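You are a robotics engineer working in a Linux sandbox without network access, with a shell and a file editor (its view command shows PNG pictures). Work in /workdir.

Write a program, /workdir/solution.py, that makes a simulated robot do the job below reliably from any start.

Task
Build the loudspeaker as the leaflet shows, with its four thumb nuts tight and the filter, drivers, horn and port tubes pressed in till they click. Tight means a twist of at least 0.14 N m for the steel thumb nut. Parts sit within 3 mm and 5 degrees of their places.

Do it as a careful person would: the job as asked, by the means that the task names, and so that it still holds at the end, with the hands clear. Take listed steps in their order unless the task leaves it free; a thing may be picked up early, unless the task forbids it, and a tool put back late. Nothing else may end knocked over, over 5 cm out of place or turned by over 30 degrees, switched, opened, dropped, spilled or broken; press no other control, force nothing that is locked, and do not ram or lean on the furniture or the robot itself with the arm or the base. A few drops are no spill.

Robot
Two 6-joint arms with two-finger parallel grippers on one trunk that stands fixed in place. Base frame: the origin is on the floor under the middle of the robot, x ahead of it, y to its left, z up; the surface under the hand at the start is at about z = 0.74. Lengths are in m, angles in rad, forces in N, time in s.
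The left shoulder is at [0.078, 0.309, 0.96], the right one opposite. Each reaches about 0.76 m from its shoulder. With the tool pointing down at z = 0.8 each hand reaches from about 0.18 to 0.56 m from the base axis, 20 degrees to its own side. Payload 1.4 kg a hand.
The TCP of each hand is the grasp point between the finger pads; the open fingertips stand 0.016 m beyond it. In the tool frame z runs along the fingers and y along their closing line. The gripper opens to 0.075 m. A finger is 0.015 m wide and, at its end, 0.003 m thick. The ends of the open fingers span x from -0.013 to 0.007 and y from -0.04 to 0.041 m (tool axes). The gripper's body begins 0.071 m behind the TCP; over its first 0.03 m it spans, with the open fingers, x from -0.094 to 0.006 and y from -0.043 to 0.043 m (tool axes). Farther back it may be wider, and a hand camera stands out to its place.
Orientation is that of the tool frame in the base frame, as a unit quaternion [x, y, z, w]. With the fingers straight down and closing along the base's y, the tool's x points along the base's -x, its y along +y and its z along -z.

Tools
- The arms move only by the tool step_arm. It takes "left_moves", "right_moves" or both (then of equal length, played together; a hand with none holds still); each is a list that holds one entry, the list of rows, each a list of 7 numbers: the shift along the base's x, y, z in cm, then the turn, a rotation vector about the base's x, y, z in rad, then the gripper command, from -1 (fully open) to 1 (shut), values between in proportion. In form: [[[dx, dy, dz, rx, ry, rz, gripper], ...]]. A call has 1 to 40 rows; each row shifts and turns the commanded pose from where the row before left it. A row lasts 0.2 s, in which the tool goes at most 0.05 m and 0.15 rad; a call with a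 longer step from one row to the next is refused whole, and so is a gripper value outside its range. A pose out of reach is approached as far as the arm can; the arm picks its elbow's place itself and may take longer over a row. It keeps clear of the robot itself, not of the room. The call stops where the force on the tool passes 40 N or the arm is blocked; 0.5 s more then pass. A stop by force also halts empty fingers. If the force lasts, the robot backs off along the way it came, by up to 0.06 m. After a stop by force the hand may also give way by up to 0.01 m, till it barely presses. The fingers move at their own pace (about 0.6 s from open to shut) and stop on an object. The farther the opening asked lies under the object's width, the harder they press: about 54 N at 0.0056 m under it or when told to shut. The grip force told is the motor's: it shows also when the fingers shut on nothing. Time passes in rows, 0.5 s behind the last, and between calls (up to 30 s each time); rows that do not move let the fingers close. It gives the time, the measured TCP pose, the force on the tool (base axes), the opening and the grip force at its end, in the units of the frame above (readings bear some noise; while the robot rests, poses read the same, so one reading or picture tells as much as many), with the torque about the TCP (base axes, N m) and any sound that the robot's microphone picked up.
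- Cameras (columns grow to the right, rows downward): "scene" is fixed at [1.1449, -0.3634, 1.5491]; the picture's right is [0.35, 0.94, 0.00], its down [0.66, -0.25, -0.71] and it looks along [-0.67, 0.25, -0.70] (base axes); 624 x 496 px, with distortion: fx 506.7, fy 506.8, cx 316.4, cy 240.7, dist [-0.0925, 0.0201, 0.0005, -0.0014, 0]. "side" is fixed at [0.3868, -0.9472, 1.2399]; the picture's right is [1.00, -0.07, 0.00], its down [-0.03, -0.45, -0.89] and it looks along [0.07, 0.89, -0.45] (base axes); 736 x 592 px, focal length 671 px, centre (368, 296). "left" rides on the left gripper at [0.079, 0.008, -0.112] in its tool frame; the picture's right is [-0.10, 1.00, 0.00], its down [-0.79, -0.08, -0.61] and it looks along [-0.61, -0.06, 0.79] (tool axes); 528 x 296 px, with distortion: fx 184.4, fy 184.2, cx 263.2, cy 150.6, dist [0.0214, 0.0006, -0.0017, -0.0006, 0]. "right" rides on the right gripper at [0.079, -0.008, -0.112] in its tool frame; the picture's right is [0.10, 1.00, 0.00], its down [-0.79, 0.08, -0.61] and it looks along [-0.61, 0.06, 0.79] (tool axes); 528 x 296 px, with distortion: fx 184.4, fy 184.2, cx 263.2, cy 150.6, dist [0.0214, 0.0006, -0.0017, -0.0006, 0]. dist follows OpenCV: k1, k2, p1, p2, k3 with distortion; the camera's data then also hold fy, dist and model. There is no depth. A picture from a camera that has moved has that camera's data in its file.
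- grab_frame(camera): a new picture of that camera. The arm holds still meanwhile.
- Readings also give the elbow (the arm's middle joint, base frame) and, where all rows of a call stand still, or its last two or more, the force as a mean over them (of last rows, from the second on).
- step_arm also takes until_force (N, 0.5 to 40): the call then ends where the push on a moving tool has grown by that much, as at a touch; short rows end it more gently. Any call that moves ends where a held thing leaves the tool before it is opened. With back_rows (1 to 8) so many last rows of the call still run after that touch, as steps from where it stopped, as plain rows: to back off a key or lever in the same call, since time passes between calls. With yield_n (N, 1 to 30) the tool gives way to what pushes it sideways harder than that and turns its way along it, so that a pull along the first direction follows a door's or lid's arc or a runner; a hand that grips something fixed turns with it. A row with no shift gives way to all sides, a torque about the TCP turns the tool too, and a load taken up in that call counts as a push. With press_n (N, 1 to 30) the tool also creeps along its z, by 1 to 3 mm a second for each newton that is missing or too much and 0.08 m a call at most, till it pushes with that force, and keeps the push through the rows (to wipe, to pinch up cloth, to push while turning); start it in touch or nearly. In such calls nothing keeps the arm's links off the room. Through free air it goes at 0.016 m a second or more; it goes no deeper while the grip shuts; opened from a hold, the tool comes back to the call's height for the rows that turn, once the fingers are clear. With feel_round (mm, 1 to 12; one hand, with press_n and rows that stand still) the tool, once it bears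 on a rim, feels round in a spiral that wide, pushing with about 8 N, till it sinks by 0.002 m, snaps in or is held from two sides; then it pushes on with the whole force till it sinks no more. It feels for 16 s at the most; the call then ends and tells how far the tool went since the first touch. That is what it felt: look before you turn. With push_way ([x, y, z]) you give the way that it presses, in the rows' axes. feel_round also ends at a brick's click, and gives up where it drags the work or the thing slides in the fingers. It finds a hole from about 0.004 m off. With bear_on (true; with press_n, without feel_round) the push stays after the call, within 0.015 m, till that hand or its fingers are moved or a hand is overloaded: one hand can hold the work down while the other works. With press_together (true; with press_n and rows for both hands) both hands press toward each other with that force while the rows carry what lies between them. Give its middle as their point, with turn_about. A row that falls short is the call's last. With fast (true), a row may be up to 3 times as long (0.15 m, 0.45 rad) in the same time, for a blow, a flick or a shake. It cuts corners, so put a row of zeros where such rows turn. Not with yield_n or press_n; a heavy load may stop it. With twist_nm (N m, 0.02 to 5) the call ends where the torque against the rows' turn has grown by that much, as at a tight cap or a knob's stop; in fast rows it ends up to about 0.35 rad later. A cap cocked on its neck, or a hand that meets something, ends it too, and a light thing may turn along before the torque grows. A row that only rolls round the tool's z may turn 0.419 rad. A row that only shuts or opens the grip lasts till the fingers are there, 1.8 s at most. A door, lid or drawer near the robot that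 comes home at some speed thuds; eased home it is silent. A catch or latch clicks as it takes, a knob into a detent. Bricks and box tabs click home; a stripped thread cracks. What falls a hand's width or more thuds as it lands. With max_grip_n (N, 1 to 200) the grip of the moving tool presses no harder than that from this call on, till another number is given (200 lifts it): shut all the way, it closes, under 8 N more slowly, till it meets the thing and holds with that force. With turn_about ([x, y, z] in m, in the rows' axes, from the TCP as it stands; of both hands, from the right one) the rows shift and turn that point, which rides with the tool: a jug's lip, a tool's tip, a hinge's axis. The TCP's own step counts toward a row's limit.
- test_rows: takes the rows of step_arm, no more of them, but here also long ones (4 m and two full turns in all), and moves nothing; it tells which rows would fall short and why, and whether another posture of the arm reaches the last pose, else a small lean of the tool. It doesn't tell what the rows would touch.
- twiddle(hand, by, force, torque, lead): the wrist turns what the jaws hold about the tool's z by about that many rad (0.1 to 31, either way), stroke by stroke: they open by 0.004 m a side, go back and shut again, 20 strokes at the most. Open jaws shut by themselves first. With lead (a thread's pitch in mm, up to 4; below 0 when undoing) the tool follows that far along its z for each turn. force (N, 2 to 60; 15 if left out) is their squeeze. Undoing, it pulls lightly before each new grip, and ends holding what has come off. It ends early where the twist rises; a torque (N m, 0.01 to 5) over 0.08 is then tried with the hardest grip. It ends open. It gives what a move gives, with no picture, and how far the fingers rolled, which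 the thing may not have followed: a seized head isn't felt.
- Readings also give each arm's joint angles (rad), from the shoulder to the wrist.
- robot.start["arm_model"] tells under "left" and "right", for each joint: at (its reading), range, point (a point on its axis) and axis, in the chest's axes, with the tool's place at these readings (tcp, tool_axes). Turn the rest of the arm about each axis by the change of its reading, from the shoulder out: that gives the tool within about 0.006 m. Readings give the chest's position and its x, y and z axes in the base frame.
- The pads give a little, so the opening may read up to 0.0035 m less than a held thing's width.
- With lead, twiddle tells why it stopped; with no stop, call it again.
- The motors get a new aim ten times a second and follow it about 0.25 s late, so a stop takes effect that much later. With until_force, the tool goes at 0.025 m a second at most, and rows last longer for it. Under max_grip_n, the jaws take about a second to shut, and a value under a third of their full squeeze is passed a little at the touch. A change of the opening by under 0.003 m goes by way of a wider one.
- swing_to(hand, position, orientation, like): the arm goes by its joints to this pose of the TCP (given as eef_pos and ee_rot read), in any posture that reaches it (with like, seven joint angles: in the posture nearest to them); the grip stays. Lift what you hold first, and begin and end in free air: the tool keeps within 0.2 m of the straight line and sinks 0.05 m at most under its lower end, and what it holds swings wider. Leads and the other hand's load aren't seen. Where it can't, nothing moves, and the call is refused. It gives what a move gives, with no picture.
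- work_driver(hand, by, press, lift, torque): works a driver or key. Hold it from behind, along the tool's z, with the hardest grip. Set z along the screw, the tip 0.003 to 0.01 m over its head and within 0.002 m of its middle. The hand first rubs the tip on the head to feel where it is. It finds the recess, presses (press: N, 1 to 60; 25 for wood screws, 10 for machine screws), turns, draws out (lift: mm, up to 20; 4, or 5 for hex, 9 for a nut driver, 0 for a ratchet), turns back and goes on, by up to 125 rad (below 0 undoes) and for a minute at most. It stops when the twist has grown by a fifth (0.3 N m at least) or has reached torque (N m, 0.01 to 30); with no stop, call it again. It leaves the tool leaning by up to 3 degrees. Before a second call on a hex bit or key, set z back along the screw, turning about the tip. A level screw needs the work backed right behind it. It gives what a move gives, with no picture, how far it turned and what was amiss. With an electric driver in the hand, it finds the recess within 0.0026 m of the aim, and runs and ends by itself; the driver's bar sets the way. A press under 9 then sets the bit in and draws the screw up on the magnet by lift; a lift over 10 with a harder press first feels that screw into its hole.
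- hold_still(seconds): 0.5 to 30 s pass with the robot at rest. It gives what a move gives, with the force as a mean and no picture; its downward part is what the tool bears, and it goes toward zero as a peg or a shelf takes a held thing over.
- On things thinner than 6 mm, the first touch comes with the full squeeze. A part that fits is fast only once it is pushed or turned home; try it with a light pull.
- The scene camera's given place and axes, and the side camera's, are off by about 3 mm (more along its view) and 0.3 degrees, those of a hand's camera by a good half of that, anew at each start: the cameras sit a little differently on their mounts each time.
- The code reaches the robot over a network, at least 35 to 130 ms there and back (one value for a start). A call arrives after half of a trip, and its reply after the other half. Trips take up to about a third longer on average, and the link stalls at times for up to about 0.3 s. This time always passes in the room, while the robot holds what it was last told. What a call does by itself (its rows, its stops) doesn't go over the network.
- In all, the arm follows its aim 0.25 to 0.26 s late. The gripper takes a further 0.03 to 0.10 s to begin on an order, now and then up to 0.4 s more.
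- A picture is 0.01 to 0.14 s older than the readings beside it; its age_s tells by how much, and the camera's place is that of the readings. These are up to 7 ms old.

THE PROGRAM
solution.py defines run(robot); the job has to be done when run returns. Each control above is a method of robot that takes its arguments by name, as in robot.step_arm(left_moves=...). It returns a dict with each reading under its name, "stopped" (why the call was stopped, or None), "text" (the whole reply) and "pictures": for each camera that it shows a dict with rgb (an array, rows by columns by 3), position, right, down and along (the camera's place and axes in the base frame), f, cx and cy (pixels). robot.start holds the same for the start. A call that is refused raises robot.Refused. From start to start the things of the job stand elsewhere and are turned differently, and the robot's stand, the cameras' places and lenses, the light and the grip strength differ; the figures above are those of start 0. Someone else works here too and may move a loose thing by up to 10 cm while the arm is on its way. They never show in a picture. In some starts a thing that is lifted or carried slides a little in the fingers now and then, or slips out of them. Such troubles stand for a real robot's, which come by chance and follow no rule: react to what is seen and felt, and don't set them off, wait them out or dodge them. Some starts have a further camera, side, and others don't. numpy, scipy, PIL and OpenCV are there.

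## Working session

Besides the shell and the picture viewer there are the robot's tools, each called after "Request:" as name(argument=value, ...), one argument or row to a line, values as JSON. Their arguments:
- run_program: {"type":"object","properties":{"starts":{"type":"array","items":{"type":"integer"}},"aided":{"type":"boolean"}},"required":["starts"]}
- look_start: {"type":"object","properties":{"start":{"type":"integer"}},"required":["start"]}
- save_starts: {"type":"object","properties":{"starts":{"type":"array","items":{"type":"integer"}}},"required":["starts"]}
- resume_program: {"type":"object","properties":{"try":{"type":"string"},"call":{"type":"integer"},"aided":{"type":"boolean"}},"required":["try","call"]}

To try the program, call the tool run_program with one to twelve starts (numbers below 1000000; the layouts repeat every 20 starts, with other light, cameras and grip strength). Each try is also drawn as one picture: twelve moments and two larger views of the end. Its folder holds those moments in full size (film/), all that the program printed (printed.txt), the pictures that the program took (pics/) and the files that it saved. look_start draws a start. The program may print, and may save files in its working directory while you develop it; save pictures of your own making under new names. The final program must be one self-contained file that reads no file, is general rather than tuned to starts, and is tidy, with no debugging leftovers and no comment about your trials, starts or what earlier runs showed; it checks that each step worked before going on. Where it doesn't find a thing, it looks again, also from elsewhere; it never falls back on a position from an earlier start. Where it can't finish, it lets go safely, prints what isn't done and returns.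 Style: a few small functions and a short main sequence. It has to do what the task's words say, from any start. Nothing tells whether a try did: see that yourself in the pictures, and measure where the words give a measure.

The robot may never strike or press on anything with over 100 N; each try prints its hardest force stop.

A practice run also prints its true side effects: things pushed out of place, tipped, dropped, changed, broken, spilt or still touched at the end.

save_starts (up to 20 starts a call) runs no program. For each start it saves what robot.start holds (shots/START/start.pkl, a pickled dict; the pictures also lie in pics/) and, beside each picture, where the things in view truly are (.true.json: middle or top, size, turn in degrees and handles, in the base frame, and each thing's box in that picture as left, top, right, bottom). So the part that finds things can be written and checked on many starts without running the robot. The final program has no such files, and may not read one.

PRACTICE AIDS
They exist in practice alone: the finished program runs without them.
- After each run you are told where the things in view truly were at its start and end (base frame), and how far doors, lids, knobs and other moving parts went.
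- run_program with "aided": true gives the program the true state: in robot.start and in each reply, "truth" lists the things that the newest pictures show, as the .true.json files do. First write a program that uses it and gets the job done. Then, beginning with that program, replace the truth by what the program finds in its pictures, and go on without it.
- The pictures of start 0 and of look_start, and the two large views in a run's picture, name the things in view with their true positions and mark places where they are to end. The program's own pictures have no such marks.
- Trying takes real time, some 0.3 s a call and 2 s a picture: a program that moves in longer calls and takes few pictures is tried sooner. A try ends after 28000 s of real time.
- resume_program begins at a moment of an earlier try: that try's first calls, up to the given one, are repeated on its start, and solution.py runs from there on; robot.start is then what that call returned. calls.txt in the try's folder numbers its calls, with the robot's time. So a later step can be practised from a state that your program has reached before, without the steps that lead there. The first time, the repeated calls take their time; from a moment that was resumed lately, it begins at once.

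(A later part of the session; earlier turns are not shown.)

```bash
cd /workdir && cat src/h_steps.py src/i_main.py tracing.py dev.py build.py dev_solution.py
```

```text
# ---------------------------------------------------------------- handling the parts

PITCH, THREAD = 0.001, 0.0055   # of the studs, and how high a nut sits on one before it is turned
TIGHT = 0.22                    # N m, with a margin over what the nuts need


def offset(arm, seat):
    """Where the foot of the held part is in the frame of its seat."""
    return (inverse(seat) @ arm.pose @ arm.hold)[:3, 3]


def grasp(bench, part, plan):
    """Comes down over the part by sight and closes the fingers on it."""
    arm, kind = plan.arm, KINDS[part.name]
    bench.use(arm)
    part.pose = part.pose @ plan.facing
    arm.opening = (kind.width + 2 * plan.spare) * MM
    arm.travel(raised(part.pose @ plan.take, 0.035))
    bench.belief.loosen(part, STANDING)
    bench.sight(arm, part)
    arm.settle(raised(part.pose @ plan.take, 0.035), 0.007, 1)
    arm.move(part.pose @ plan.take)
    bench.sight(arm, part)
    arm.settle(part.pose @ plan.take)
    slip = twist_to(inverse(plan.take), inverse(arm.pose) @ part.pose) * (1, 0, 1, 0, 1, 0)
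    arm.grip(0, 10 if part.name == 'brace' else 200)
    arm.held, arm.clicked = part, False
    arm.hold = arm.grasped = nudged(inverse(plan.grip), slip)
    bench.forget(part)
    arm.check_grip()


def line_up(bench, arm, seat, heights, landmark=None):
    """Brings the held part over the seat, which is asked anew after each look, and down to these heights."""
    for height in heights:
        tool = raised(seat(), height) @ inverse(arm.hold)
        arm.travel(tool) if height == heights[0] else arm.move(tool)
        view = bench.sight(arm, landmark) if landmark else bench.look(arm)
        if (arm.pose @ arm.hold)[2, 3] > TABLE + 0.05:
            bench.look_at_held(arm, view)
    arm.settle(raised(seat(), heights[-1]) @ inverse(arm.hold), (0.0012, 0.0012, 0.004))


def circle(arm, seat, radius, heights, forces, count=8):
    """Leads the held part once round its seat while it pushes down."""
    angles = np.arange(1, count + 1) * 2 * np.pi / count
    poses = [seat @ flat(radius * np.cos(a), radius * np.sin(a), z, radius * np.sin(2 * a + radius / MM)) @ inverse(arm.hold)
             for a, z in zip(angles, np.linspace(*heights, count))]
    arm.push(poses, np.linspace(*forces, count), arm.hold[:3, 3])
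    arm.check_grip()


def feed(arm, seat, low):
    """Lowers the held part to this height over its seat. Where it is caught, it circles ever wider."""
    radius, height = 0, offset(arm, seat)[2]
    while height > low and not arm.clicked:
        if radius > 0.015:
            return False
        if radius:
            circle(arm, seat, radius, (height, height), (1.5, 1.5))
        else:
            circle(arm, seat, 0.0005, (height - 0.002, max(height - 0.007, low - 0.002)), (0.5, 0.5), 4)
        before, height = height, offset(arm, seat)[2]
        radius = 0 if before - height > 0.002 else max(radius * 1.35, 0.002)
    return True


def let_go(bench, arm):
    """Opens the fingers a little and draws the hand up; the part is where it was held."""
    part, arm.held = arm.held, None
    part.pose = arm.pose @ arm.hold
    arm.grip(max(arm.width + 0.004, (KINDS[part.name].width + 2 * KINDS[part.name].play) * MM))
    bench.put(part, LOOSE)
    arm.lift(max(0.84 - apply(arm.pose, TIP)[2], 0.035))


def set_down(bench, arm, spot):
    """Stands the held part on a flat place."""
    part = arm.held
    line_up(bench, arm, lambda: spot, (0.025,))
    arm.move(raised(spot, -0.001) @ inverse(arm.hold), 0.006, free=False)
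    let_go(bench, arm)
    part.pose = flat(*part.pose[:2, 3], spot[2, 3], yaw_of(part.pose))
    bench.put(part, STANDING)
    bench.look(arm, focus=part)


def square_up(bench, arm):
    """Stands the held brace on a flat place, so that it sits square and deep in the fingers."""
    brace = arm.held
    brace.pose = bench.resting_places(brace)[-1] @ flat(0, 0, 0, -np.pi / 2)
    arm.grip(0)
    arm.travel(raised(brace.pose, 0.02) @ inverse(arm.hold))
    bench.look(arm)
    arm.grip(0, 12)
    arm.move(raised(brace.pose, 0.009) @ inverse(arm.hold), 0.004)
    for _ in range(3):
        height = offset(arm, brace.pose)[2]
        circle(arm, brace.pose, 0.001, (height - 0.001, height - 0.004), (1, 1.5), 5)
    standing = flat(*(arm.pose @ arm.hold)[:2, 3], brace.pose[2, 3], yaw_of(arm.pose @ arm.hold))
    arm.grip(0.009)
    arm.move(raised(standing, -0.003) @ inverse(arm.hold), 0.003)
    arm.grip(0)
    slip = twist_to(arm.hold, inverse(arm.pose) @ standing) * (1, 0, 1, 0, 1, 0)
    arm.hold = arm.grasped = nudged(arm.hold, slip)
    arm.check_grip()


def lay_in(bench, arm, seat):
    """Lays the held part down. As long as it lands too far off, it is lifted and aimed anew."""
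    aim, on_cabinet = np.eye(4), inverse(bench.cabinet.pose) @ seat
    for count in range(6):
        if count:
            arm.move(raised(seat @ aim, 0.006) @ inverse(arm.hold), free=False)
        arm.move(raised(seat @ aim, -0.001) @ inverse(arm.hold), 0.004, free=False)
        if count == 0:
            bench.look(arm)
            seat = bench.cabinet.pose @ on_cabinet
        miss = offset(arm, seat)[:2]
        if size(miss) < 0.001 + 0.0002 * count:
            return True
        aim = flat(*-0.6 * miss, 0) @ aim
    return False


def lay_on(bench, arm, seat):
    return feed(arm, seat, 0.003)


def slide_in(bench, arm, seat):
    """Feeds the held brace down its slots; a light grip lets them straighten it."""
    if not feed(arm, seat, 0.045):
        return False
    arm.grip(0, 6)
    if feed(arm, seat, 0.002):
        return True
    arm.grip(0)
    return False


def snap_in(bench, arm, seat):
    """Presses the held part in till it clicks. Each new try is set on a little to one side."""
    part = arm.held
    for count in range(9 if feed(arm, seat, 0.0055) else 0):
        spot = seat @ flat(0, 0, 0, 2.4 * count) @ flat(0.0011 * count ** 0.5, 0, 0, -2.4 * count)
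        if count:
            circle(arm, spot, 0, (0.009, 0.009), (-1, -1), 3)
            part.fast = offset(arm, seat)[2] < 0.0015
            if part.fast:
                break
            arm.move(raised(spot, 0.007) @ inverse(arm.hold), free=False)
        for forces in ((1, 4), (4, 8), (8, 12)):
            if not arm.clicked:
                circle(arm, spot, 0.0007, (0, 0), forces, 4)
        part.fast = arm.clicked
        circle(arm, spot, 0, (0, 0), (2, 0), 2)
        if part.fast:
            break
    return part.fast


def centred(arm, stud):
    """The stud's place, corrected by the fingers that are closed on its nut."""
    across = arm.pose[:3, 1] * (1, 1, 0)
    return frame(across * 0.7 * (across @ (apply(arm.pose, TIP) - stud[:3, 3]))) @ stud if arm.holds else stud


def screw_down(bench, arm, seat):
    """Turns the held nut down its stud, stroke by stroke, till two strokes in a row meet a tight nut's twist."""
    nut, kind, stud = arm.held, KINDS['nut'], seat.copy()
    stud[:3, :3] = bench.cabinet.pose[:3, :3]
    if not feed(arm, seat, THREAD + 0.001):
        return False
    lean, (first, *_, last) = plan_strokes(bench, arm, nut, stud)
    angles, grip, stops = np.linspace(first, last, int((first - last) / 0.13) + 2), grip_on(kind, 0, lean, kind.shifts[0]), 0

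    def stroke():
        return [stud @ flat(0, 0, max(THREAD - 4 * nut.turns * PITCH, 0.001), angle) @ grip for angle in angles]

    for _ in range(int(10 * 2 * np.pi / (first - last))):
        stop = arm.push(stroke() + stroke()[-1:], 1 if nut.turns < 1.5 else 0, TIP, twist_nm=TIGHT)
        reached = np.argmin([size(twist_to(arm.pose, pose)[3:]) for pose in stroke()])
        nut.turns += (first - angles[reached]) / (2 * np.pi)
        stops = stops + 1 if stop and 'reach' not in stop and nut.turns > 3.5 else 0
        nut.fast = stops == 2
        if nut.fast:
            return True
        stud, arm.held = centred(arm, stud), None
        arm.grip(0.037)
        arm.follow(stroke()[reached::-1])
        arm.settle(stroke()[0], 0.0025, 1)
        arm.grip(0)
        arm.held, arm.hold = nut, inverse(arm.pose) @ stud @ flat(0, 0, max(THREAD - nut.turns * PITCH, 0), first)
        arm.check_grip()
        stud = centred(arm, stud)
    raise Trouble('the nut does not get tight')


SEATING = {'filter': snap_in, 'brace': slide_in, 'pad': lay_in, 'baffle': lay_on, 'nut': screw_down,
           'driver': snap_in, 'horn': snap_in, 'port': snap_in}


def set_in(bench, plan, seat):
    """Sets the held part into its seat in the cabinet, lets go, and looks how it sits."""
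    arm, cabinet, part, spin = plan.arm, bench.cabinet, plan.arm.held, plan.spin
    kind = KINDS[part.name]
    if part.name == 'nut':
        spin = flat(0, 0, 0, plan_strokes(bench, arm, part, cabinet.pose @ seat)[1][0])
    for _ in range(3):
        if not on_stud(bench, part, seat):
            line_up(bench, arm, lambda: cabinet.pose @ seat @ spin, (kind.hover * MM - spin[2, 3], (kind.entry + 4) * MM), cabinet)
        if SEATING[part.name](bench, arm, cabinet.pose @ seat @ spin):
            break
    else:
        arm.lift(kind.hover * MM)
        raise Trouble(f'the {part.name} does not go in')
    let_go(bench, arm)
    bench.belief.loosen(cabinet, spread(1, 0.1, 0.02, 0.3))
    part.pose = flat(*part.pose[:2, 3], (cabinet.pose @ seat)[2, 3], yaw_of(part.pose))
    bench.put(part, spread(3, 0.3, 0.1, 3) if part.name == 'pad' else spread(1, 3, 1, 1))
    bench.look(arm) if part.fast else bench.sight(arm, part)


def on_stud(bench, part, seat):
    return part.name == 'nut' and size((bench.cabinet.pose @ seat - part.pose)[:2, 3]) < 0.004


def move_part(bench, part, seat):
    """Takes the part to its seat, or to a place from where it can be taken there."""
    plan, spot = plan_route(bench, part, bench.cabinet.pose @ seat)
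    grasp(bench, part, plan)
    if not on_stud(bench, part, seat):
        part.turns = 0
        plan.arm.lift(0.045 if part.name == 'brace' else 0.025, 0.005)
    if part.name == 'brace':
        square_up(bench, plan.arm)
    set_in(bench, plan, seat) if spot is None else set_down(bench, plan.arm, spot @ plan.spin)


def free_hands(bench, seat):
    """Leaves a held part in its seat if it has got there, or else puts it back, and lifts the open hands."""
    for arm in bench.arms:
        if arm.held:
            arm.held.fast |= arm.clicked
            away = offset(arm, bench.cabinet.pose @ seat)
            if arm.holds and (size(away[:2]) > 0.01 or away[2] > KINDS[arm.held.name].entry * MM):
                set_down(bench, arm, arm.held.pose)
            else:
                let_go(bench, arm)
        if arm.pose[2, 3] < CLEAR:
            arm.lift(CLEAR - arm.pose[2, 3])


def sits(bench, part, seat, tolerance):
    """Whether the part is in its place: fast, or, if it only lies there, seen to be near enough."""
    if SEATING[part.name] in (snap_in, screw_down):
        return part.fast
    error, folds = inverse(bench.cabinet.pose @ seat) @ part.pose, KINDS[part.name].folds
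    return size(error[:3, 3]) < tolerance and np.cos(folds * yaw_of(error)) > np.cos(folds * 4 * DEG)


def fit_part(bench, name, seat):
    """Fits the handiest part of this kind; after a mishap it finds the part again and begins anew."""
    goal = bench.cabinet.pose @ seat
    part = min(bench.named(name), key=lambda thing: size(thing.pose[:2, 3] - (0.3, goal[1, 3])), default=Thing(name, goal))
    for attempt in range(8):
        for thing in (bench.cabinet, part):
            if thing not in bench.things:
                find_again(bench, thing, seat)
        try:
            if not sits(bench, part, seat, 0.0025 + 0.0005 * attempt):
                move_part(bench, part, seat)
        except Trouble as trouble:
            print(f'Trying again: {trouble}.')
            free_hands(bench, seat)
            bench.forget(part)
        if part.fast or part in bench.things and sits(bench, part, seat, 0.0025 + 0.0005 * attempt):
            bench.forget(part)
            bench.cabinet.shape.fitted.append((part.shape, inverse(bench.cabinet.pose) @ part.pose if name == 'pad' else seat))
            return
    raise Trouble(f'the {name} does not get into its place')
# ---------------------------------------------------------------- the job

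# The leaflet's steps: each part with its seat in the cabinet's frame.
LEAFLET = [('filter', flat(0, 0, 0.012)),
           *[('brace', flat(0, y, 0.012, np.pi / 2)) for y in (0.032, -0.032)],
           *[('pad', flat(0, y, 0.012)) for y in (0.106, -0.106)],
           ('baffle', flat(0, 0, 0.078)),
           *[('nut', flat(x, y, 0.087)) for x, y in ((-0.046, -0.181), (0.046, 0.181), (-0.046, 0.181), (0.046, -0.181))],
           *[('driver', flat(0.016, y, 0.051)) for y in (-0.125, -0.063, 0.063, 0.125)],
           ('horn', flat(0.016, 0, 0.051)),
           *[('port', flat(-0.036, y, 0.051)) for y in (-0.094, 0.094)]]


def withdraw(bench):
    """Takes both hands clear of the work."""
    for arm in bench.arms:
        try:
            if arm.held:
                let_go(bench, arm)
            bench.park(arm)
        except (Trouble, bench.robot.Refused) as trouble:
            print(f'The {arm.side} hand is not parked: {trouble}.')


def run(robot):
    bench, steps = Bench(robot), list(LEAFLET)
    try:
        survey(bench)
        while steps:
            fit_part(bench, *steps[0])
            steps.pop(0)
        print('The loudspeaker is built.')
    except (Trouble, robot.Refused) as trouble:
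        print(f"Stopped: {trouble}. Not fitted: {', '.join(name for name, _ in steps)}.")
    withdraw(bench)
"""wraps the program's functions so that they log against the truth (if there is one)"""
import dev
from dev import *
import functools
B=[None]
def f1(v): return '['+' '.join('%.1f'%x for x in v)+']'
def true_of(part,pose=None):
    """nearest true thing of that kind: pose, tilt"""
    spy=B[0].robot; pose=part.pose if pose is None else pose
    c=[(flat(*t['centre'][:2],t['foot_top_z'][0],(t['yaw']+90)*DEG),t['tilt']) for t in spy.truth or [] if KIND.get(t['name'])==part.name]
    return min(c,key=lambda p:size(p[0][:3,3]-pose[:3,3])) if c else (None,0)
def vs(part,seat,pose=None):
    """true offset of the part from its seat, in the cabinet"""
    p,tilt=true_of(part,pose); c=true_of(B[0].cabinet)[0]
    if p is None or c is None: return 'T?'
    e=inverse(seat)@inverse(c)@p; per=360/KINDS[part.name].folds
    return 'T'+f1([*e[:3,3]*1e3,(yaw_of(e)/DEG+per/2)%per-per/2,tilt])
def wrap(owner,name,after,before=None):
    fn=getattr(owner,name)
    @functools.wraps(fn)
    def w(*a,**k):
        s=None
        try: s=before(*a,**k) if before else None
        except Exception: log('TRACE',traceback.format_exc())
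        r=fn(*a,**k)
        try:
            if after: after(r,s,*a,**k)
        except Exception: log('TRACE',traceback.format_exc())
        return r
    setattr(owner,name,w)
SEAT=[np.eye(4)]
def st(a): return 'w%.1f F%s Mz%.2f'%(a.width*1e3,f1(a.force),a.moment[2])
def n(): return '#%d'%B[0].robot.n
def clock(): return 't=%d'%B[0].robot.last['clock']
def here(a): return f1((inverse(SEAT[0])@inverse(B[0].cabinet.pose)@a.pose@a.hold)[:3,3]*1e3)
def a_look(v,s,b,a,view=None,focus=None):
    pickle.dump(dict(n=b.robot.n,side=a.side,cam=v.pose,tool=a.pose,mount=a.camera,width=a.width,held=a.held and a.held.name,hold=a.hold,things=[(t.name,t.pose) for t in b.things],seat=SEAT[0]),open('looks.pkl','ab'))
    if v.match:
        log(' ',n(),'look',a.side[0],'%.2f/%d'%v.marks.match(),'' if v.good else 'BAD(u%.2f)'%a.usual_match,f1(mm(v.marks.moved[:6])),' '.join('%s %.2f/%d'%(t.name[:3],*m) for t,m in v.match.items() if m[1]>15 and m[0]<.45 or t is focus))
    show(b.robot,v)
wrap(Bench,'look',a_look)
wrap(Bench,'follow_stray',lambda r,s,b,a,v,t:r and log('  STRAY',t.name,f1(mm(twist_to(s,t.pose))[[0,1,5]])),lambda b,a,v,t:t.pose)
def a_held(m,s,b,a,v): log(' ',n(),'held %.2f/%d'%v.held_marks.match(),f1(mm(twist_to(s,a.hold))),'vs grasp',f1(mm(twist_to(a.grasped,a.hold))[[0,2,4]])); show(b.robot,v)
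wrap(Bench,'look_at_held',a_held,lambda b,a,v:a.hold)
def b_take(b,p,plan): b.focus=p; log(n(),clock(),'TAKE',p.name,plan.arm.side,'worth %.2f lean %d drop %d'%(plan.worth,round(np.degrees(np.arccos(min(1,-plan.grip[2,2])))),round(plan.spin[2,3]*1e3)),f1(p.pose[:3,3]*1e3))
def a_take(r,s,b,p,plan): log(' ',n(),'taken',f1(mm(twist_to(inverse(plan.grip),plan.arm.hold))[[0,2,4]]),st(plan.arm),'tilt',true_of(p,plan.arm.pose@plan.arm.hold)[1])
wrap(dev,'grasp',a_take,b_take)
def a_line(r,s,b,a,seat,h,l=None): log(' ',n(),'lined',f1(offset(a,seat())*1e3),'cab',here(a),vs(a.held,SEAT[0],a.pose@a.hold))
wrap(dev,'line_up',a_line)
def a_circle(r,s,a,seat,rad,h,f,c=8): log('   ',n(),'r%.1f f%.1f'%(rad*1e3,f[1]),here(a),vs(a.held,SEAT[0],a.pose@a.hold),st(a))
wrap(dev,'circle',a_circle)
def a_sq(r,s,b,a): log(' ',n(),'squared',f1(mm(twist_to(s,a.hold))),st(a),true_of(a.held,a.pose@a.hold)[1])
wrap(dev,'square_up',a_sq,lambda b,a:a.hold)
wrap(dev,'let_go',None,lambda b,a:log(' ',n(),'let go at',here(a),vs(a.held,SEAT[0],a.pose@a.hold),st(a)))
def a_in(r,p,b,plan,seat):
    e=inverse(seat)@inverse(b.cabinet.pose)@p.pose
    log(n(),clock(),'SET',p.name,'seen',f1([*e[:3,3]*1e3,(yaw_of(e)/DEG+45)%90-45]),vs(p,seat),'fast' if p.fast else '')
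wrap(dev,'set_in',a_in,lambda b,plan,seat:plan.arm.held)
def a_push(r,s,a,poses,f,point,**k):
    if point is TIP:
        p=true_of(a.held,a.pose@a.hold)[0]; log('   ',n(),'stroke %.1f'%a.held.turns,f1(mm(twist_to(poses[-1],a.pose))),st(a),'true z %.0f yaw %.0f'%(p[2,3]*1e3,yaw_of(p)/DEG) if p is not None else '')
wrap(Arm,'push',a_push)
def b_free(b,seat): log(n(),clock(),'TROUBLE',traceback.format_exc().strip().split('\n')[-1],'<',' < '.join(f.name for f in traceback.extract_tb(sys.exc_info()[2])[::-1] if f.name!='w'))
wrap(dev,'free_hands',None,b_free)
wrap(dev,'find_again',lambda r,s,b,t,seat:log(n(),clock(),'FOUND',t.name,f1(t.pose[:3,3]*1e3),'was',f1(s[:3,3]*1e3),'true',true_of(t)[0] is not None and f1([*true_of(t)[0][:3,3]*1e3,true_of(t)[1]])),lambda b,t,seat:t.pose)
wrap(dev,'best_guess',lambda r,s,*a:r and log('  guess %.2f'%r.likeness,f1(r.pose[:3,3]*1e3)))
def a_survey(r,s,b):
    log(n(),clock(),'SURVEY')
    for t in b.things:
        p=true_of(t)[0]; log('   ',t.name,'%.2f'%t.likeness,f1([*t.pose[:3,3]*1e3,yaw_of(t.pose)/DEG]),f1(mm(twist_to(p,t.pose))[:3]) if p is not None else '')
wrap(dev,'survey',a_survey)
def b_fit(b,name,seat):
    SEAT[0]=seat; checkpoint(b.robot,b,[s is seat for _,s in LEAFLET].index(True))
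wrap(dev,'fit_part',None,b_fit)
_init=Bench.__init__
def init(b,robot): _init(b,robot); B[0]=b
Bench.__init__=init
dev.print=lambda *a:(log('PRINT',*a),print(*a))
def traced(robot):
    try: dev.run(Spy(robot))
    except Exception: log('CRASH',traceback.format_exc()); print('CRASH',traceback.format_exc()[-300:])
def resume(robot,run,first,last=None):
    spy,b=restore(robot,f'/workdir/runs/{run}/ck_{first}.pkl'); b.robot=spy; B[0]=b
    b.cabinet.shape.fitted=[(SHAPES[name],p) for (name,_),(_,p) in zip(LEAFLET,b.cabinet.shape.fitted)]
    for t in b.things:
        if t is not b.cabinet: t.shape=SHAPES[t.name]
    try:
        for step in LEAFLET[first:last]: dev.fit_part(b,*step)
        dev.withdraw(b)
    except Exception: log('CRASH',traceback.format_exc()); print('CRASH',traceback.format_exc()[-300:])
"""development harness: loads src/*.py into one namespace, logs calls, checkpoints"""
import glob,os,pickle,sys,time,json,traceback
os.environ.setdefault('OMP_NUM_THREADS','1'); os.environ.setdefault('OPENBLAS_NUM_THREADS','1')
for _f in sorted(glob.glob('/workdir/src/*.py')): exec(compile(open(_f).read(),_f,'exec'))
cv2.setNumThreads(1)
np.set_printoptions(precision=1,suppress=True,linewidth=200)
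from PIL import Image
SHAPES['cabinet']=cabinet_shape()
KIND={'plywood speaker cabinet':'cabinet','plywood brace':'brace','felt pad':'pad','speaker baffle':'baffle','filter module':'filter','steel thumb nut':'nut','cone driver':'driver','treble horn':'horn'}
LOG=[None]
def log(*a):
    if LOG[0] is None: LOG[0]=open('log.txt','a')
    LOG[0].write(' '.join(map(str,a))+'\n'); LOG[0].flush()
def packed(r):
    r=dict(r); r['pictures']={c:dict(p,rgb=cv2.imencode('.jpg',p['rgb'],[cv2.IMWRITE_JPEG_QUALITY,98,cv2.IMWRITE_JPEG_SAMPLING_FACTOR,cv2.IMWRITE_JPEG_SAMPLING_FACTOR_444])[1]) for c,p in (r.get('pictures') or {}).items()}; return r
def unpacked(c):
    for p in (c[2].get('pictures') or {}).values():
        if p['rgb'].ndim<3: p['rgb']=cv2.imdecode(p['rgb'],1)
    return c
class Spy:
    def __init__(s,robot,n=0):
        s.r=robot; s.start=robot.start; s.Refused=robot.Refused; s.n=n; s.truth=robot.start.get('truth'); s.f=open('calls.pkl','wb'); s.last=robot.start
        pickle.dump(('start',{},robot.start),s.f)
    def __getstate__(s): return {}
    def __getattr__(s,name):
        if name.startswith('_'): raise AttributeError(name)
        def call(**k):
            try: r=getattr(s.r,name)(**k)
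            except s.Refused as e: log('REFUSED',name,e); raise
            s.n+=1; pickle.dump((name,k,packed(r)),s.f); s.f.flush()
            if r.get('truth'): s.truth=r['truth']
            if 'clock' in r:
                s.last=r
                extra=[l for l in r['text'].split('\n') if l.split(':')[0] not in r or not any(l.startswith(p) for p in ('left','right','clock','chest'))]
                extra=[l for l in extra if l.strip() and not l.startswith('truth')]
                opt={a:b for a,b in k.items() if 'moves' not in a}
                if extra or r['stopped'] or 'out of reach' in r['text']: log(f'  #{s.n} t={r["clock"]} {name} {opt} stopped={r["stopped"]} |',' | '.join(extra)[:600])
            return r
        return call
def truth_things(T):
    out=[Thing(KIND[t['name']],flat(*t['centre'][:2],t['foot_top_z'][0],(t['yaw']+90)*DEG)) for t in T if t['name'] in KIND]
    g=lambda n:[t for t in out if t.name==n]
    h=g('horn')[0].pose; f=g('filter')[0].pose
    out+=[Thing('left tray',h@flat(-.1,0,-.008)),Thing('right tray',f@flat(.02,.059,-.008))]+[Thing('port',h@flat(0,y,0)) for y in (.07,-.07)]
    return out
def from_truth(b,T):
    for t in truth_things(T): b.put(t,spread(2 if 'tray' in t.name else .6,.2,.05,.5))
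def overlay(view,k=3):
    im=cv2.resize(view.image.clip(0,255).astype(np.uint8),None,fx=k,fy=k,interpolation=cv2.INTER_CUBIC)
    for name,good in (('marks',(0,255,0)),('held_marks',(0,255,255))):
        m=getattr(view,name,None)
        if m is None: continue
        for p,t in zip(m.pixels,m.trust): cv2.circle(im,tuple(int(v) for v in ((p+.5)*k-.5)*16),14,good if t>.5 else (255,0,0),-1,cv2.LINE_AA,4)
    return im[::-1,::-1]
def show(spy,view,name=''):
    os.makedirs('ov',exist_ok=True); Image.fromarray(overlay(view,2)).save(f'ov/{spy.n:04d}{name}.jpg',quality=90)
def checkpoint(spy,state,name):
    pickle.dump((spy.n,state),open(f'ck_{name}.pkl','wb')); log(f'== checkpoint {name} at call {spy.n} t={spy.last.get("clock")}')
def restore(robot,path):
    n,b=pickle.load(open(path,'rb')); spy=Spy(robot,n); b.left.robot=b.right.robot=spy; return spy,b
def mm(t): t=np.asarray(t); return np.r_[t[:3]*1000,t[3:]/DEG]
def calls(run):
    f=open(f'/workdir/runs/{run}/calls.pkl','rb'); out=[]
    while True:
        try: out.append(unpacked(pickle.load(f)))
        except EOFError: return out
import glob
open('/workdir/solution.py','w').write('\n\n'.join(open(f).read().strip('\n')+'\n' for f in sorted(glob.glob('/workdir/src/*.py'))))
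import sys; sys.path.insert(0,'/workdir')
from tracing import traced as run
```

```bash
cd /workdir && cat runs/018_start51/log.txt | cut -c1-220 | head -230
```

```text
  #4 look l 0.76/362  [2.3 -0.6 4.2 -0.8 -1.3 -1.6] 
  #6 look l 0.78/428  [0.1 1.7 0.7 -0.1 -0.4 -0.3] 
  #8 look l 0.76/385  [0.2 -0.0 0.0 0.1 -0.1 0.0] 
  #10 look l 0.81/359  [0.5 -0.6 -0.8 -0.1 0.0 0.2] 
  #12 look l 0.82/269  [0.1 0.0 0.4 -0.1 -0.0 -0.0] 
  #14 look l 0.77/326  [-0.1 0.4 0.1 -0.0 0.0 -0.1] 
  #17 look r 0.83/336  [2.7 -0.9 3.4 -2.8 1.7 -0.9] 
  #19 look r 0.82/445  [-2.2 6.0 -0.2 0.2 0.4 -0.3] 
  #21 look r 0.82/399  [-0.4 0.3 -0.1 0.1 -0.0 0.0] 
  #23 look r 0.80/302  [-0.4 -0.2 -0.2 0.0 0.2 -0.2] 
  #25 look r 0.81/241  [0.2 -0.9 0.4 -0.0 0.0 -0.0] 
  #27 look r 0.83/366  [-0.2 0.1 -0.1 0.1 -0.0 0.1] 
  #30 look l 0.74/1480  [-0.3 -2.1 1.3 0.2 -0.1 0.1] 
  #32 look l 0.76/1054  [-0.0 1.0 0.1 0.0 0.1 -0.0] 
  #34 look l 0.76/1004  [0.4 0.4 -0.1 0.0 -0.0 0.0] 
  #36 look l 0.79/733  [0.3 -0.0 0.6 0.0 -0.0 0.0] 
  #38 look l 0.78/749  [0.2 0.0 0.1 -0.1 0.1 -0.0] 
  #40 look l 0.78/998  [-0.4 0.1 -0.2 0.0 -0.1 -0.0] 
  #43 look r 0.81/1406  [-0.2 -0.3 0.0 -0.1 0.0 -0.1] 
  #45 look r 0.81/1128  [0.6 -0.8 -0.7 0.0 -0.0 0.1] 
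  #47 look r 0.82/1002  [0.2 0.3 -0.1 -0.0 -0.1 0.0] 
  #49 look r 0.75/638  [-1.0 -0.4 0.5 0.0 0.1 -0.2] rig 0.40/58
  #51 look r 0.81/635  [0.6 -0.7 0.4 -0.0 -0.0 0.0] 
  #53 look r 0.79/1071  [0.5 0.0 -0.2 -0.1 -0.0 0.1] 
  #56 look l 0.73/1524  [-0.2 -0.3 -0.1 -0.1 0.2 -0.0] rig 0.29/89
  #58 look l 0.77/1154  [-0.2 0.1 0.0 0.0 0.0 -0.0] 
  #60 look l 0.77/1072  [-0.1 0.2 -0.2 0.0 -0.0 0.1] 
  #62 look l 0.80/815  [0.3 0.1 0.3 -0.0 0.0 0.1] 
  #64 look l 0.78/851  [-0.1 0.0 -0.6 0.0 0.1 -0.0] 
  #66 look l 0.79/1084  [-0.1 0.2 -0.2 0.1 -0.0 -0.0] 
  #69 look r 0.81/1412  [-0.5 -0.1 0.0 0.0 0.1 -0.1] 
  #71 look r 0.80/1189  [0.2 0.1 0.2 -0.0 -0.1 0.1] 
  #73 look r 0.82/1084  [0.3 0.3 0.1 -0.0 -0.1 0.0] 
  STRAY right tray [-9.9 3.2 0.3]
  #75 look r 0.77/717  [-0.5 -0.3 0.2 -0.1 0.0 -0.1] 
  #77 look r 0.83/751  [0.5 -0.2 0.1 0.0 0.0 -0.1] 
  #79 look r 0.80/1154  [0.1 0.2 -0.2 0.1 0.0 0.1] 
#79 t=114 SURVEY
    cabinet 0.00 [552.1 -79.7 739.7 -6.1] [-1.9 -4.7 -0.3]
    baffle 0.83 [377.9 -80.3 763.9 0.7] [-2.1 -2.3 -0.1]
    left tray 0.76 [541.8 246.2 740.2 -0.6] 
    driver 0.80 [452.6 292.3 748.1 0.2] [2.6 -2.7 0.1]
    driver 0.76 [548.1 291.4 748.0 -0.0] [3.1 -3.6 -0.0]
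    driver 0.76 [546.9 200.9 747.9 -0.4] [1.9 -4.1 -0.1]
    driver 0.77 [451.6 201.8 748.1 0.0] [1.6 -3.2 0.1]
    horn 0.78 [646.5 244.9 747.8 -0.8] [1.5 -5.1 -0.2]
    port 0.71 [648.0 315.5 748.0 5.1] 
    port 0.67 [646.4 174.8 747.9 5.1] 
    right tray 0.70 [447.9 -406.3 740.0 -0.5] 
    pad 0.82 [556.4 -372.4 748.2 -0.5] [-6.6 -4.4 0.2]
    pad 0.81 [481.2 -371.6 748.2 -0.7] [-5.8 -3.6 0.2]
    filter 0.85 [518.3 -472.9 748.0 -0.5] [-6.7 -3.9 -0.0]
    nut 0.79 [414.0 -335.8 748.1 -8.5] [-5.0 -2.8 0.1]
    nut 0.71 [412.2 -480.0 748.1 -8.6] [-6.8 -3.0 0.1]
    nut 0.71 [413.4 -383.8 748.0 -8.5] [-5.6 -2.8 0.0]
    nut 0.65 [412.8 -431.9 748.0 -8.6] [-6.2 -2.9 -0.0]
== checkpoint 0 at call 79 t=114.2
#79 t=114 TAKE filter right worth 0.95 lean 18 drop 0 [518.3 -472.9 748.0]
  #81 look r 0.75/605  [0.0 0.1 0.9 -0.1 0.0 -0.0] fil 0.23/76
  #83 look r 0.78/616  [-0.1 -1.0 0.8 -0.1 -0.1 -0.1] fil 0.39/73
  #85 look r 0.78/602  [-0.2 0.6 -0.0 0.0 0.1 0.1] fil 0.37/73
PRINT Trying again: the filter is not where it was.
#86 t=123 TROUBLE dev.Trouble: the filter is not where it was < sight < grasp < move_part < fit_part
  #89 look r 0.80/737  [0.5 0.6 -0.4 0.1 -0.0 0.1] 
  #91 look r 0.80/179  [-0.0 -0.2 -0.3 -0.1 0.0 0.0] 
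  guess 0.82 [462.1 -462.0 747.9]
#91 t=129 FOUND filter [462.1 -462.0 747.9] was [521.9 -479.6 748.0] true [469.0 -459.0 748.0 0.0]
#91 t=129 TAKE filter right worth 0.95 lean 18 drop 0 [462.1 -462.0 747.9]
  #93 look r 0.82/750  [0.4 -0.2 -0.3 -0.0 -0.1 0.1] fil 0.86/77
  #95 look r 0.82/646  [-0.3 -0.8 0.2 -0.0 -0.0 -0.1] fil 0.82/79
  #96 taken [-0.5 0.2 -0.1] w35.4 F[0.9 -0.9 2.5] Mz-0.03 tilt 0
  #99 look r 0.83/668  [-2.1 -1.0 -1.6 0.0 0.2 0.1] cab 0.83/572
  #99 held 0.81/54 [-0.0 -0.1 -0.8 -0.1 0.4 0.1] vs grasp [-0.0 -0.8 0.4]
  #101 look r 0.82/367  [-0.4 0.1 -0.9 -0.1 0.0 0.1] cab 0.82/360
  #101 lined [-0.3 -1.3 9.6] cab [-0.3 -1.3 9.6] T[-0.8 -2.1 9.0 -1.0 1.0]
    #102 r0.5 f0.5 [-1.8 -1.3 5.0] T[-1.9 -1.2 5.0 -1.0 0.0] w35.4 F[-0.9 -0.2 0.3] Mz-0.02
    #103 r0.7 f4.0 [-1.9 -0.8 3.6] T[-1.9 -1.2 5.0 -1.0 0.0] w35.4 F[-2.0 -0.7 3.5] Mz-0.01
    #104 r0.7 f8.0 [-2.4 -1.4 2.2] T[-1.9 -1.2 5.0 -1.0 0.0] w35.4 F[-0.2 0.0 10.0] Mz-0.08
    #105 r0.7 f12.0 [-3.0 -0.7 0.8] T[-1.9 -1.2 5.0 -1.0 0.0] w35.4 F[-3.7 -1.1 11.0] Mz-0.03
    #106 r0.0 f0.0 [-2.3 -0.1 4.3] T[-0.9 -1.1 5.0 -1.0 0.0] w35.4 F[-11.2 -5.8 -1.1] Mz0.01
    #107 r0.0 f-1.0 [2.6 2.3 15.1] T[3.0 0.3 15.0 -1.0 1.0] w35.4 F[2.2 0.6 -1.6] Mz-0.02
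  #109 t=157.9 step_arm {} stopped=None | heard: snap
    #109 r0.7 f4.0 [-1.2 2.2 -1.1] T[0.0 0.0 0.0 -1.0 1.0] w35.4 F[-9.7 -4.5 2.5] Mz0.09
    #110 r0.0 f0.0 [-0.3 2.0 0.8] T[0.0 0.0 0.0 -1.0 0.0] w35.4 F[8.4 3.3 -4.3] Mz-0.04
  #110 let go at [-0.3 2.0 0.8] T[0.0 0.0 0.0 -1.0 0.0] w35.4 F[8.4 3.3 -4.3] Mz-0.04
  #113 look r 0.83/712  [0.2 -0.1 -0.1 0.0 0.1 -0.1] 
#113 t=162 SET filter seen [-1.6 0.3 1.9 -0.3] T[0.0 0.0 0.0 -1.0 0.0] fast
== checkpoint 1 at call 113 t=162.6
  #115 look r 0.82/887  [-0.4 -0.5 -0.0 -0.1 0.1 0.1] 
  #117 look r 0.83/982  [0.5 -0.7 -0.4 0.0 0.1 -0.1] 
  guess 0.69 [673.4 -421.8 740.0]
#117 t=168 FOUND brace [673.4 -421.8 740.0] was [555.8 -46.9 751.7] true [670.0 -405.0 748.0 0.0]
#117 t=168 TAKE brace right worth 0.41 lean 27 drop 0 [673.4 -421.8 740.0]
  STRAY brace [-7.4 6.0 0.9]
  #119 look r 0.72/319  [-1.8 -0.6 -1.4 0.1 0.5 0.1] bra 0.70/139
  #122 look r 0.71/376  [-0.4 -0.1 0.2 0.2 0.2 0.2] bra 0.68/161
  #125 taken [0.8 0.5 0.3] w9.8 F[2.2 -0.3 3.1] Mz0.10 tilt 3
  #129 look r 0.81/1490  [0.5 0.1 0.2 -0.1 0.0 0.1] 
    #132 r1.0 f1.5 [-95.1 172.0 23.2] T[-93.8 178.3 25.0 6.0 2.0] w5.5 F[0.0 0.4 -0.1] Mz-0.04
    #133 r1.0 f1.5 [-93.1 168.6 18.2] T[-92.5 175.4 21.0 6.0 0.0] w5.5 F[-2.0 0.5 1.9] Mz-0.03
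    #134 r1.0 f1.5 [-91.8 166.9 17.4] T[-91.3 173.5 21.0 6.0 0.0] w5.5 F[-3.3 -1.3 4.9] Mz-0.05
  #137 squared [0.5 0.0 -2.6 0.0 0.1 -0.0] w5.2 F[0.2 -0.2 -0.1] Mz0.01 0
  #139 look r 0.81/653  [-0.4 0.1 -0.1 -0.0 0.1 0.1] cab 0.81/486
  #139 held 0.76/119 [1.4 -0.2 1.1 0.3 -0.1 0.7] vs grasp [1.4 1.1 -0.1]
  #141 look r 0.82/728  [-0.1 -0.1 -0.0 0.1 0.0 0.1] cab 0.82/532
  #141 held 0.76/119 [0.2 -0.0 -0.1 -0.0 0.2 0.0] vs grasp [1.6 0.9 0.1]
  #141 lined [0.6 -1.6 67.1] cab [-0.6 1.6 67.1] T[-0.5 6.8 69.0 1.0 1.0]
    #142 r0.5 f0.5 [-1.9 0.7 63.2] T[-1.5 6.7 66.0 0.0 0.0] w5.1 F[-11.6 -5.8 -1.9] Mz-0.05
    #143 r0.5 f0.5 [-0.2 0.9 63.1] T[-1.5 6.7 66.0 0.0 0.0] w5.1 F[6.1 3.2 3.9] Mz-0.03
    #144 r2.0 f1.5 [-0.1 1.1 63.2] T[-0.5 6.8 66.0 0.0 0.0] w5.1 F[4.9 3.4 2.7] Mz-0.07
    #145 r2.7 f1.5 [-0.7 1.9 63.1] T[-1.6 7.7 66.0 0.0 0.0] w5.1 F[1.6 1.6 2.9] Mz-0.04
    #146 r3.6 f1.5 [-0.8 3.4 62.9] T[-0.6 8.8 65.0 0.0 0.0] w5.1 F[-10.4 -4.4 -0.6] Mz-0.02
    #147 r4.9 f1.5 [-1.7 3.1 62.5] T[-1.6 8.7 65.0 0.0 1.0] w5.1 F[-5.2 -2.8 -0.2] Mz-0.01
    #148 r6.6 f1.5 [-1.5 1.9 62.6] T[-1.6 7.7 65.0 0.0 1.0] w5.1 F[-4.7 -2.2 1.5] Mz-0.09
    #149 r9.0 f1.5 [-4.0 3.9 62.5] T[-3.7 9.5 65.0 1.0 1.0] w5.1 F[-6.4 -3.3 0.4] Mz-0.06
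    #150 r12.1 f1.5 [-6.2 5.9 61.7] T[-7.0 12.2 64.0 0.0 2.0] w5.1 F[-10.5 -5.5 1.0] Mz0.04
  #152 look r 0.82/704  [0.3 -0.6 0.0 -0.0 -0.0 -0.1] cab 0.82/514
  #152 held 0.79/119 [-0.1 0.1 0.1 -0.0 -0.3 -0.0] vs grasp [1.6 1.0 -0.2]
  #154 look r 0.81/717  [-0.5 0.4 -0.2 0.0 0.1 0.1] cab 0.81/515
  #154 held 0.79/119 [0.2 0.0 -0.0 -0.0 0.2 -0.0] vs grasp [1.8 1.0 0.1]
  #155 lined [1.0 0.2 67.9] cab [-1.0 -0.2 67.9] T[-1.4 5.7 70.0 0.0 1.0]
    #156 r0.5 f0.5 [-1.0 -0.0 62.6] T[-1.4 5.7 65.0 0.0 1.0] w5.1 F[5.3 3.2 2.3] Mz-0.03
    #157 r0.5 f0.5 [-0.7 -0.1 62.5] T[-1.4 5.7 66.0 0.0 0.0] w5.1 F[4.3 2.9 3.7] Mz-0.02
    #158 r2.0 f1.5 [-1.3 0.1 62.1] T[-1.4 5.7 65.0 0.0 1.0] w5.1 F[-5.7 -2.4 0.7] Mz-0.03
    #159 r2.7 f1.5 [-1.0 1.0 62.7] T[-1.5 6.7 65.0 0.0 1.0] w5.1 F[4.6 3.8 3.3] Mz-0.07
    #160 r3.6 f1.5 [-1.8 2.6 61.9] T[-1.6 8.7 64.0 0.0 1.0] w5.1 F[-7.8 -4.9 -1.5] Mz0.04
    #161 r4.9 f1.5 [-2.1 3.6 61.7] T[-2.6 8.6 64.0 0.0 1.0] w5.1 F[-9.6 -5.8 -0.6] Mz0.04
    #162 r6.6 f1.5 [-3.9 4.0 62.2] T[-3.8 10.5 64.0 0.0 1.0] w5.1 F[-1.0 0.3 1.7] Mz-0.07
    #163 r9.0 f1.5 [-7.5 3.7 61.7] T[-6.8 10.2 64.0 1.0 1.0] w5.1 F[-12.1 -5.2 -0.3] Mz0.01
    #164 r12.1 f1.5 [-9.4 4.9 61.5] T[-8.8 10.1 64.0 0.0 2.0] w5.1 F[-11.1 -5.6 -0.8] Mz-0.03
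  #166 look r 0.82/680  [0.4 -1.1 -0.3 -0.1 0.0 -0.1] cab 0.82/505
  #166 held 0.79/119 [0.1 0.1 -0.0 -0.0 0.2 -0.0] vs grasp [1.9 1.0 0.2]
  #168 look r 0.82/698  [0.1 -0.2 0.1 0.0 -0.0 0.0] cab 0.82/516
  #168 held 0.80/120 [-0.5 -0.0 0.7 0.1 -1.3 -0.0] vs grasp [1.4 1.7 -1.0]
  #168 lined [0.9 0.5 69.4] cab [-0.9 -0.5 69.4] T[-1.4 5.7 72.0 0.0 0.0]
    #169 r0.5 f0.5 [-0.6 3.1 61.1] T[0.3 9.8 62.0 1.0 2.0] w5.1 F[-5.2 -2.1 -1.1] Mz-0.02
    #170 r0.5 f0.5 [0.0 2.5 60.5] T[0.4 8.9 63.0 1.0 2.0] w5.1 F[-3.2 -0.2 -0.3] Mz0.01
    #171 r2.0 f1.5 [0.1 2.7 60.5] T[0.4 8.9 62.0 1.0 2.0] w5.1 F[-3.5 -0.9 1.6] Mz-0.01
    #172 r2.7 f1.5 [-0.2 2.2 61.2] T[0.4 8.9 62.0 1.0 2.0] w5.1 F[7.9 6.2 3.4] Mz-0.09
    #173 r3.6 f1.5 [-1.3 3.9 60.5] T[-0.7 9.8 62.0 0.0 2.0] w5.1 F[-4.6 -1.1 1.8] Mz-0.04
    #174 r4.9 f1.5 [-1.0 2.5 61.0] T[-0.7 9.8 62.0 1.0 2.0] w5.1 F[5.8 4.2 2.1] Mz-0.07
    #175 r6.6 f1.5 [-1.7 3.6 61.1] T[-0.8 10.8 62.0 1.0 3.0] w5.1 F[5.7 5.7 3.2] Mz-0.09
    #176 r9.0 f1.5 [-5.4 6.1 60.4] T[-5.0 12.4 62.0 1.0 3.0] w5.1 F[-5.6 -2.3 -0.8] Mz-0.03
    #177 r12.1 f1.5 [-7.8 6.0 59.7] T[-7.0 12.2 61.0 0.0 3.0] w5.1 F[-5.0 -1.9 0.4] Mz-0.07
PRINT Trying again: the brace does not go in.
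#178 t=284 TROUBLE dev.Trouble: the brace does not go in < set_in < move_part < fit_part
  #180 look r 0.81/1480  [0.1 0.4 0.1 0.0 -0.0 0.2] 
  #180 held 0.81/120 [0.8 -0.3 -1.0 0.1 1.8 0.1] vs grasp [2.1 0.7 0.7]
  #181 lined [0.2 -0.3 23.8] cab [-91.2 168.8 44.7] T[-91.4 174.5 46.0 7.0 0.0]
  #182 let go at [-92.2 168.1 19.7] T[-92.3 173.4 21.0 6.0 0.0] w5.1 F[0.2 -0.3 1.1] Mz-0.01
  #185 look r 0.81/1641  [0.7 -0.7 0.0 -0.1 -0.1 -0.2] bra 0.75/139
  #187 look r 0.79/765  [0.1 0.1 0.3 -0.2 -0.1 0.1] 
  #189 look r 0.82/1666  [0.1 -0.3 -0.1 -0.1 -0.0 -0.1] 
  guess 0.78 [373.2 -121.9 772.9]
#189 t=300 FOUND brace [373.2 -121.9 772.9] was [376.1 -122.3 772.9] true [375.0 -120.0 773.0 0.0]
#189 t=300 TAKE brace right worth 0.89 lean 27 drop 0 [373.2 -121.9 772.9]
  #191 look r 0.81/1654  [0.1 0.0 0.0 -0.1 -0.1 0.2] bra 0.78/146
  #193 look r 0.83/1595  [0.2 -0.5 0.2 -0.1 -0.0 -0.1] bra 0.83/159
  #194 taken [-0.8 -0.0 -0.3] w5.5 F[-0.2 -0.4 -0.7] Mz0.01 tilt 0
  #198 look r 0.82/1474  [0.0 0.2 0.2 0.0 0.1 0.1] 
    #201 r1.0 f1.5 [-95.1 174.9 20.0] T[-93.4 174.3 21.0 6.0 1.0] w5.5 F[-2.4 0.4 0.2] Mz-0.02
    #202 r1.0 f1.5 [-91.5 170.1 18.2] T[-90.0 169.6 21.0 6.0 0.0] w5.5 F[-1.4 -0.5 6.8] Mz-0.04
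    #203 r1.0 f1.5 [-90.9 169.6 17.9] T[-90.0 169.6 21.0 6.0 0.0] w5.5 F[-0.7 2.2 8.0] Mz-0.08
  #206 squared [1.0 0.0 -2.2 -0.0 0.3 0.0] w4.9 F[2.4 1.5 -0.6] Mz0.03 0
  #208 look r 0.83/715  [-0.1 -0.5 -0.3 -0.1 0.1 0.1] cab 0.83/541
  #208 held 0.82/114 [0.3 -0.2 0.1 0.1 0.6 0.3] vs grasp [0.3 0.1 0.6]
  #210 look r 0.82/692  [0.4 -0.5 0.1 -0.0 -0.1 -0.0] cab 0.82/520
  #210 held 0.82/111 [-1.2 0.0 -0.1 0.0 -0.8 0.0] vs grasp [-0.9 -0.0 -0.1]
  #212 lined [-0.3 -1.0 69.5] cab [0.3 1.0 69.5] T[1.0 1.9 69.0 0.0 0.0]
    #213 r0.5 f0.5 [1.4 -1.0 62.9] T[1.1 -0.1 63.0 0.0 0.0] w4.8 F[3.8 2.8 0.9] Mz0.00
    #214 r0.5 f0.5 [-1.1 -0.8 52.0] T[-0.9 -0.3 52.0 0.0 0.0] w4.8 F[4.9 3.7 -0.3] Mz-0.04
    #215 r0.5 f0.5 [-0.7 -0.4 42.3] T[-0.9 -0.3 43.0 0.0 0.0] w4.8 F[-0.4 -0.5 -0.3] Mz0.00
    #217 r0.5 f0.5 [-0.1 -0.7 39.5] T[-0.9 -0.3 40.0 0.0 0.0] w5.7 F[1.2 1.4 0.3] Mz0.05
    #218 r0.5 f0.5 [-0.8 -0.2 29.4] T[-0.9 -0.3 30.0 0.0 0.0] w5.7 F[5.3 3.1 0.3] Mz-0.05
    #219 r0.5 f0.5 [-1.0 -0.7 19.6] T[-0.9 -0.3 20.0 0.0 0.0] w5.7 F[4.6 3.0 -0.6] Mz-0.06
    #220 r0.5 f0.5 [-0.6 -0.5 12.1] T[-0.9 -0.3 12.0 0.0 0.0] w5.7 F[1.3 2.1 0.6] Mz-0.03
    #221 r0.5 f0.5 [-0.3 -0.1 3.6] T[-0.9 -0.3 4.0 0.0 0.0] w5.7 F[2.4 1.4 0.7] Mz-0.04
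    #222 r0.5 f0.5 [-0.1 -0.2 -0.1] T[-0.9 -0.3 0.0 0.0 0.0] w5.7 F[7.2 4.2 1.3] Mz-0.01
  #222 let go at [-0.1 -0.2 -0.1] T[-0.9 -0.3 0.0 0.0 0.0] w5.7 F[7.2 4.2 1.3] Mz-0.01
  #225 look r 0.81/780  [-0.0 0.2 0.3 -0.1 -0.1 0.0] bra 0.72/102
#225 t=351 SET brace seen [-0.5 -0.5 1.8 -0.0] T[-0.9 -0.3 0.0 0.0 0.0] 
== checkpoint 2 at call 225 t=351.9
  #227 look r 0.78/1015  [-0.1 -0.2 0.4 -0.1 -0.0 0.0] 
  STRAY right tray [15.2 -16.1 -0.3]
  #229 look r 0.81/1177  [0.2 -0.5 0.1 -0.1 0.0 -0.2] 
  guess 0.80 [624.3 -417.9 740.0]
#229 t=358 FOUND brace [624.3 -417.9 740.0] was [549.1 -111.0 751.9] true [624.0 -404.0 748.0 0.0]
#229 t=358 TAKE brace right worth 0.65 lean 27 drop 0 [624.3 -417.9 740.0]
  STRAY brace [-5.0 2.4 0.5]
  #231 look r 0.72/519  [-1.8 -2.7 0.4 0.2 0.1 -0.3] bra 0.56/148
  STRAY brace [1.0 1.7 -2.1]
  #233 look r 0.76/460  [0.3 1.4 2.4 0.2 -0.4 0.2] bra 0.66/138
PRINT Trying again: the brace is not in the fingers.
#236 t=372 TROUBLE dev.Trouble: the brace is not in the fingers < check_grip < grasp < move_part < fit_part
  #236 let go at [-294.0 -127.2 -9.6] T[-290.4 -101.5 -4.0 -85.0 7.0] w0.2 F[-5.0 1.4 5.8] Mz-0.02
  #241 look r 0.74/657  [-0.5 0.8 -1.0 0.0 0.3 0.1] 
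  #243 look r 0.34/80 BAD(u0.81) [1.4 2.0 0.3 0.3 -0.5 0.2] rig 0.32/50 pad 0.37/30
  guess 0.54 [549.2 -107.8 776.9]
  #245 look r 0.74/461  [2.7 -0.2 5.1 -0.3 -1.9 -0.0] rig 0.39/46
  guess 0.54 [444.1 -186.4 772.8]
  #247 look r 0.77/620  [0.1 -0.9 -1.6 0.2 0.2 -0.1] 
  guess 0.53 [636.2 214.5 748.4]
  STRAY right tray [-9.3 15.1 -0.5]
  #249 look r 0.82/942  [0.4 0.9 -0.3 0.1 0.0 0.0] 
  guess 0.60 [770.2 -130.6 740.0]
  #251 look r 0.82/1121  [-0.4 -0.5 0.5 -0.0 -0.1 -0.1] 
  guess 0.76 [621.8 -408.8 740.0]
#251 t=405 FOUND brace [621.8 -408.8 740.0] was [644.3 -417.0 742.1] true [623.0 -405.0 748.0 0.0]
#251 t=405 TAKE brace right worth 0.67 lean 23 drop 0 [621.8 -408.8 740.0]
  STRAY brace [-2.4 -4.8 -0.2]
  #253 look r 0.75/564  [-1.1 -0.8 -0.3 0.1 0.1 -0.1] bra 0.70/156
  #255 look r 0.73/545  [0.0 0.9 0.7 0.1 -0.2 0.1] bra 0.65/163
  #258 taken [0.5 0.6 0.0] w5.8 F[-4.9 0.4 -0.1] Mz0.07 tilt 8
  #262 look r 0.82/1509  [-0.6 -0.1 0.4 0.0 0.1 0.1] 
    #265 r1.0 f1.5 [-30.5 172.7 21.3] T[-30.8 178.2 31.0 6.0 2.0] w5.6 F[0.1 0.6 -0.2] Mz-0.05
    #266 r1.0 f1.5 [-30.9 172.7 11.8] T[-30.8 178.2 22.0 6.0 2.0] w5.6 F[0.3 1.1 0.8] Mz-0.03
    #267 r1.0 f1.5 [-29.2 170.5 8.9] T[-29.5 175.3 21.0 6.0 1.0] w5.6 F[-2.5 0.0 5.3] Mz-0.05
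  #270 squared [0.1 0.0 -2.4 0.0 0.2 -0.0] w5.1 F[2.1 0.3 0.6] Mz-0.01 0
  #272 look r 0.77/866  [-0.3 0.4 0.3 0.1 0.0 0.0] cab 0.78/653 rig 0.06/24
  #272 held 0.79/115 [0.4 -0.1 0.4 0.1 -0.3 0.8] vs grasp [0.4 0.4 -0.3]
  #274 look r 0.79/837  [-0.4 -0.2 -0.2 -0.0 0.1 0.0] cab 0.80/646 rig 0.11/21
  #274 held 0.79/114 [-0.3 -0.0 0.8 0.1 -1.1 -0.0] vs grasp [0.1 1.2 -1.5]
  #274 lined [-0.3 1.1 66.6] cab [0.3 -1.1 66.6] T[-0.5 4.2 69.0 0.0 0.0]
    #275 r0.5 f0.5 [-0.2 -0.9 61.6] T[-1.5 4.1 64.0 0.0 1.0] w5.0 F[-1.0 -1.3 1.9] Mz-0.03
    #276 r0.5 f0.5 [0.6 -1.7 61.4] T[-1.4 3.1 64.0 0.0 1.0] w5.0 F[4.7 2.6 4.2] Mz-0.05
    #277 r2.0 f1.5 [0.3 -1.4 61.2] T[-0.4 3.2 64.0 0.0 1.0] w5.0 F[-4.8 -0.9 1.0] Mz-0.07
    #278 r2.7 f1.5 [-0.5 -1.4 61.4] T[-1.5 4.1 64.0 0.0 1.0] w5.0 F[-7.3 -2.4 1.4] Mz0.00
    #279 r3.6 f1.5 [-0.1 -1.0 61.2] T[-1.5 4.1 64.0 0.0 1.0] w5.0 F[-3.8 -0.2 0.7] Mz-0.04
    #280 r4.9 f1.5 [-2.0 1.2 61.2] T[-2.7 7.0 63.0 0.0 2.0] w5.0 F[-2.5 0.0 1.2] Mz-0.05
    #281 r6.6 f1.5 [-3.7 2.0 61.6] T[-3.7 6.9 63.0 0.0 2.0] w5.0 F[3.4 1.3 1.8] Mz-0.06
```

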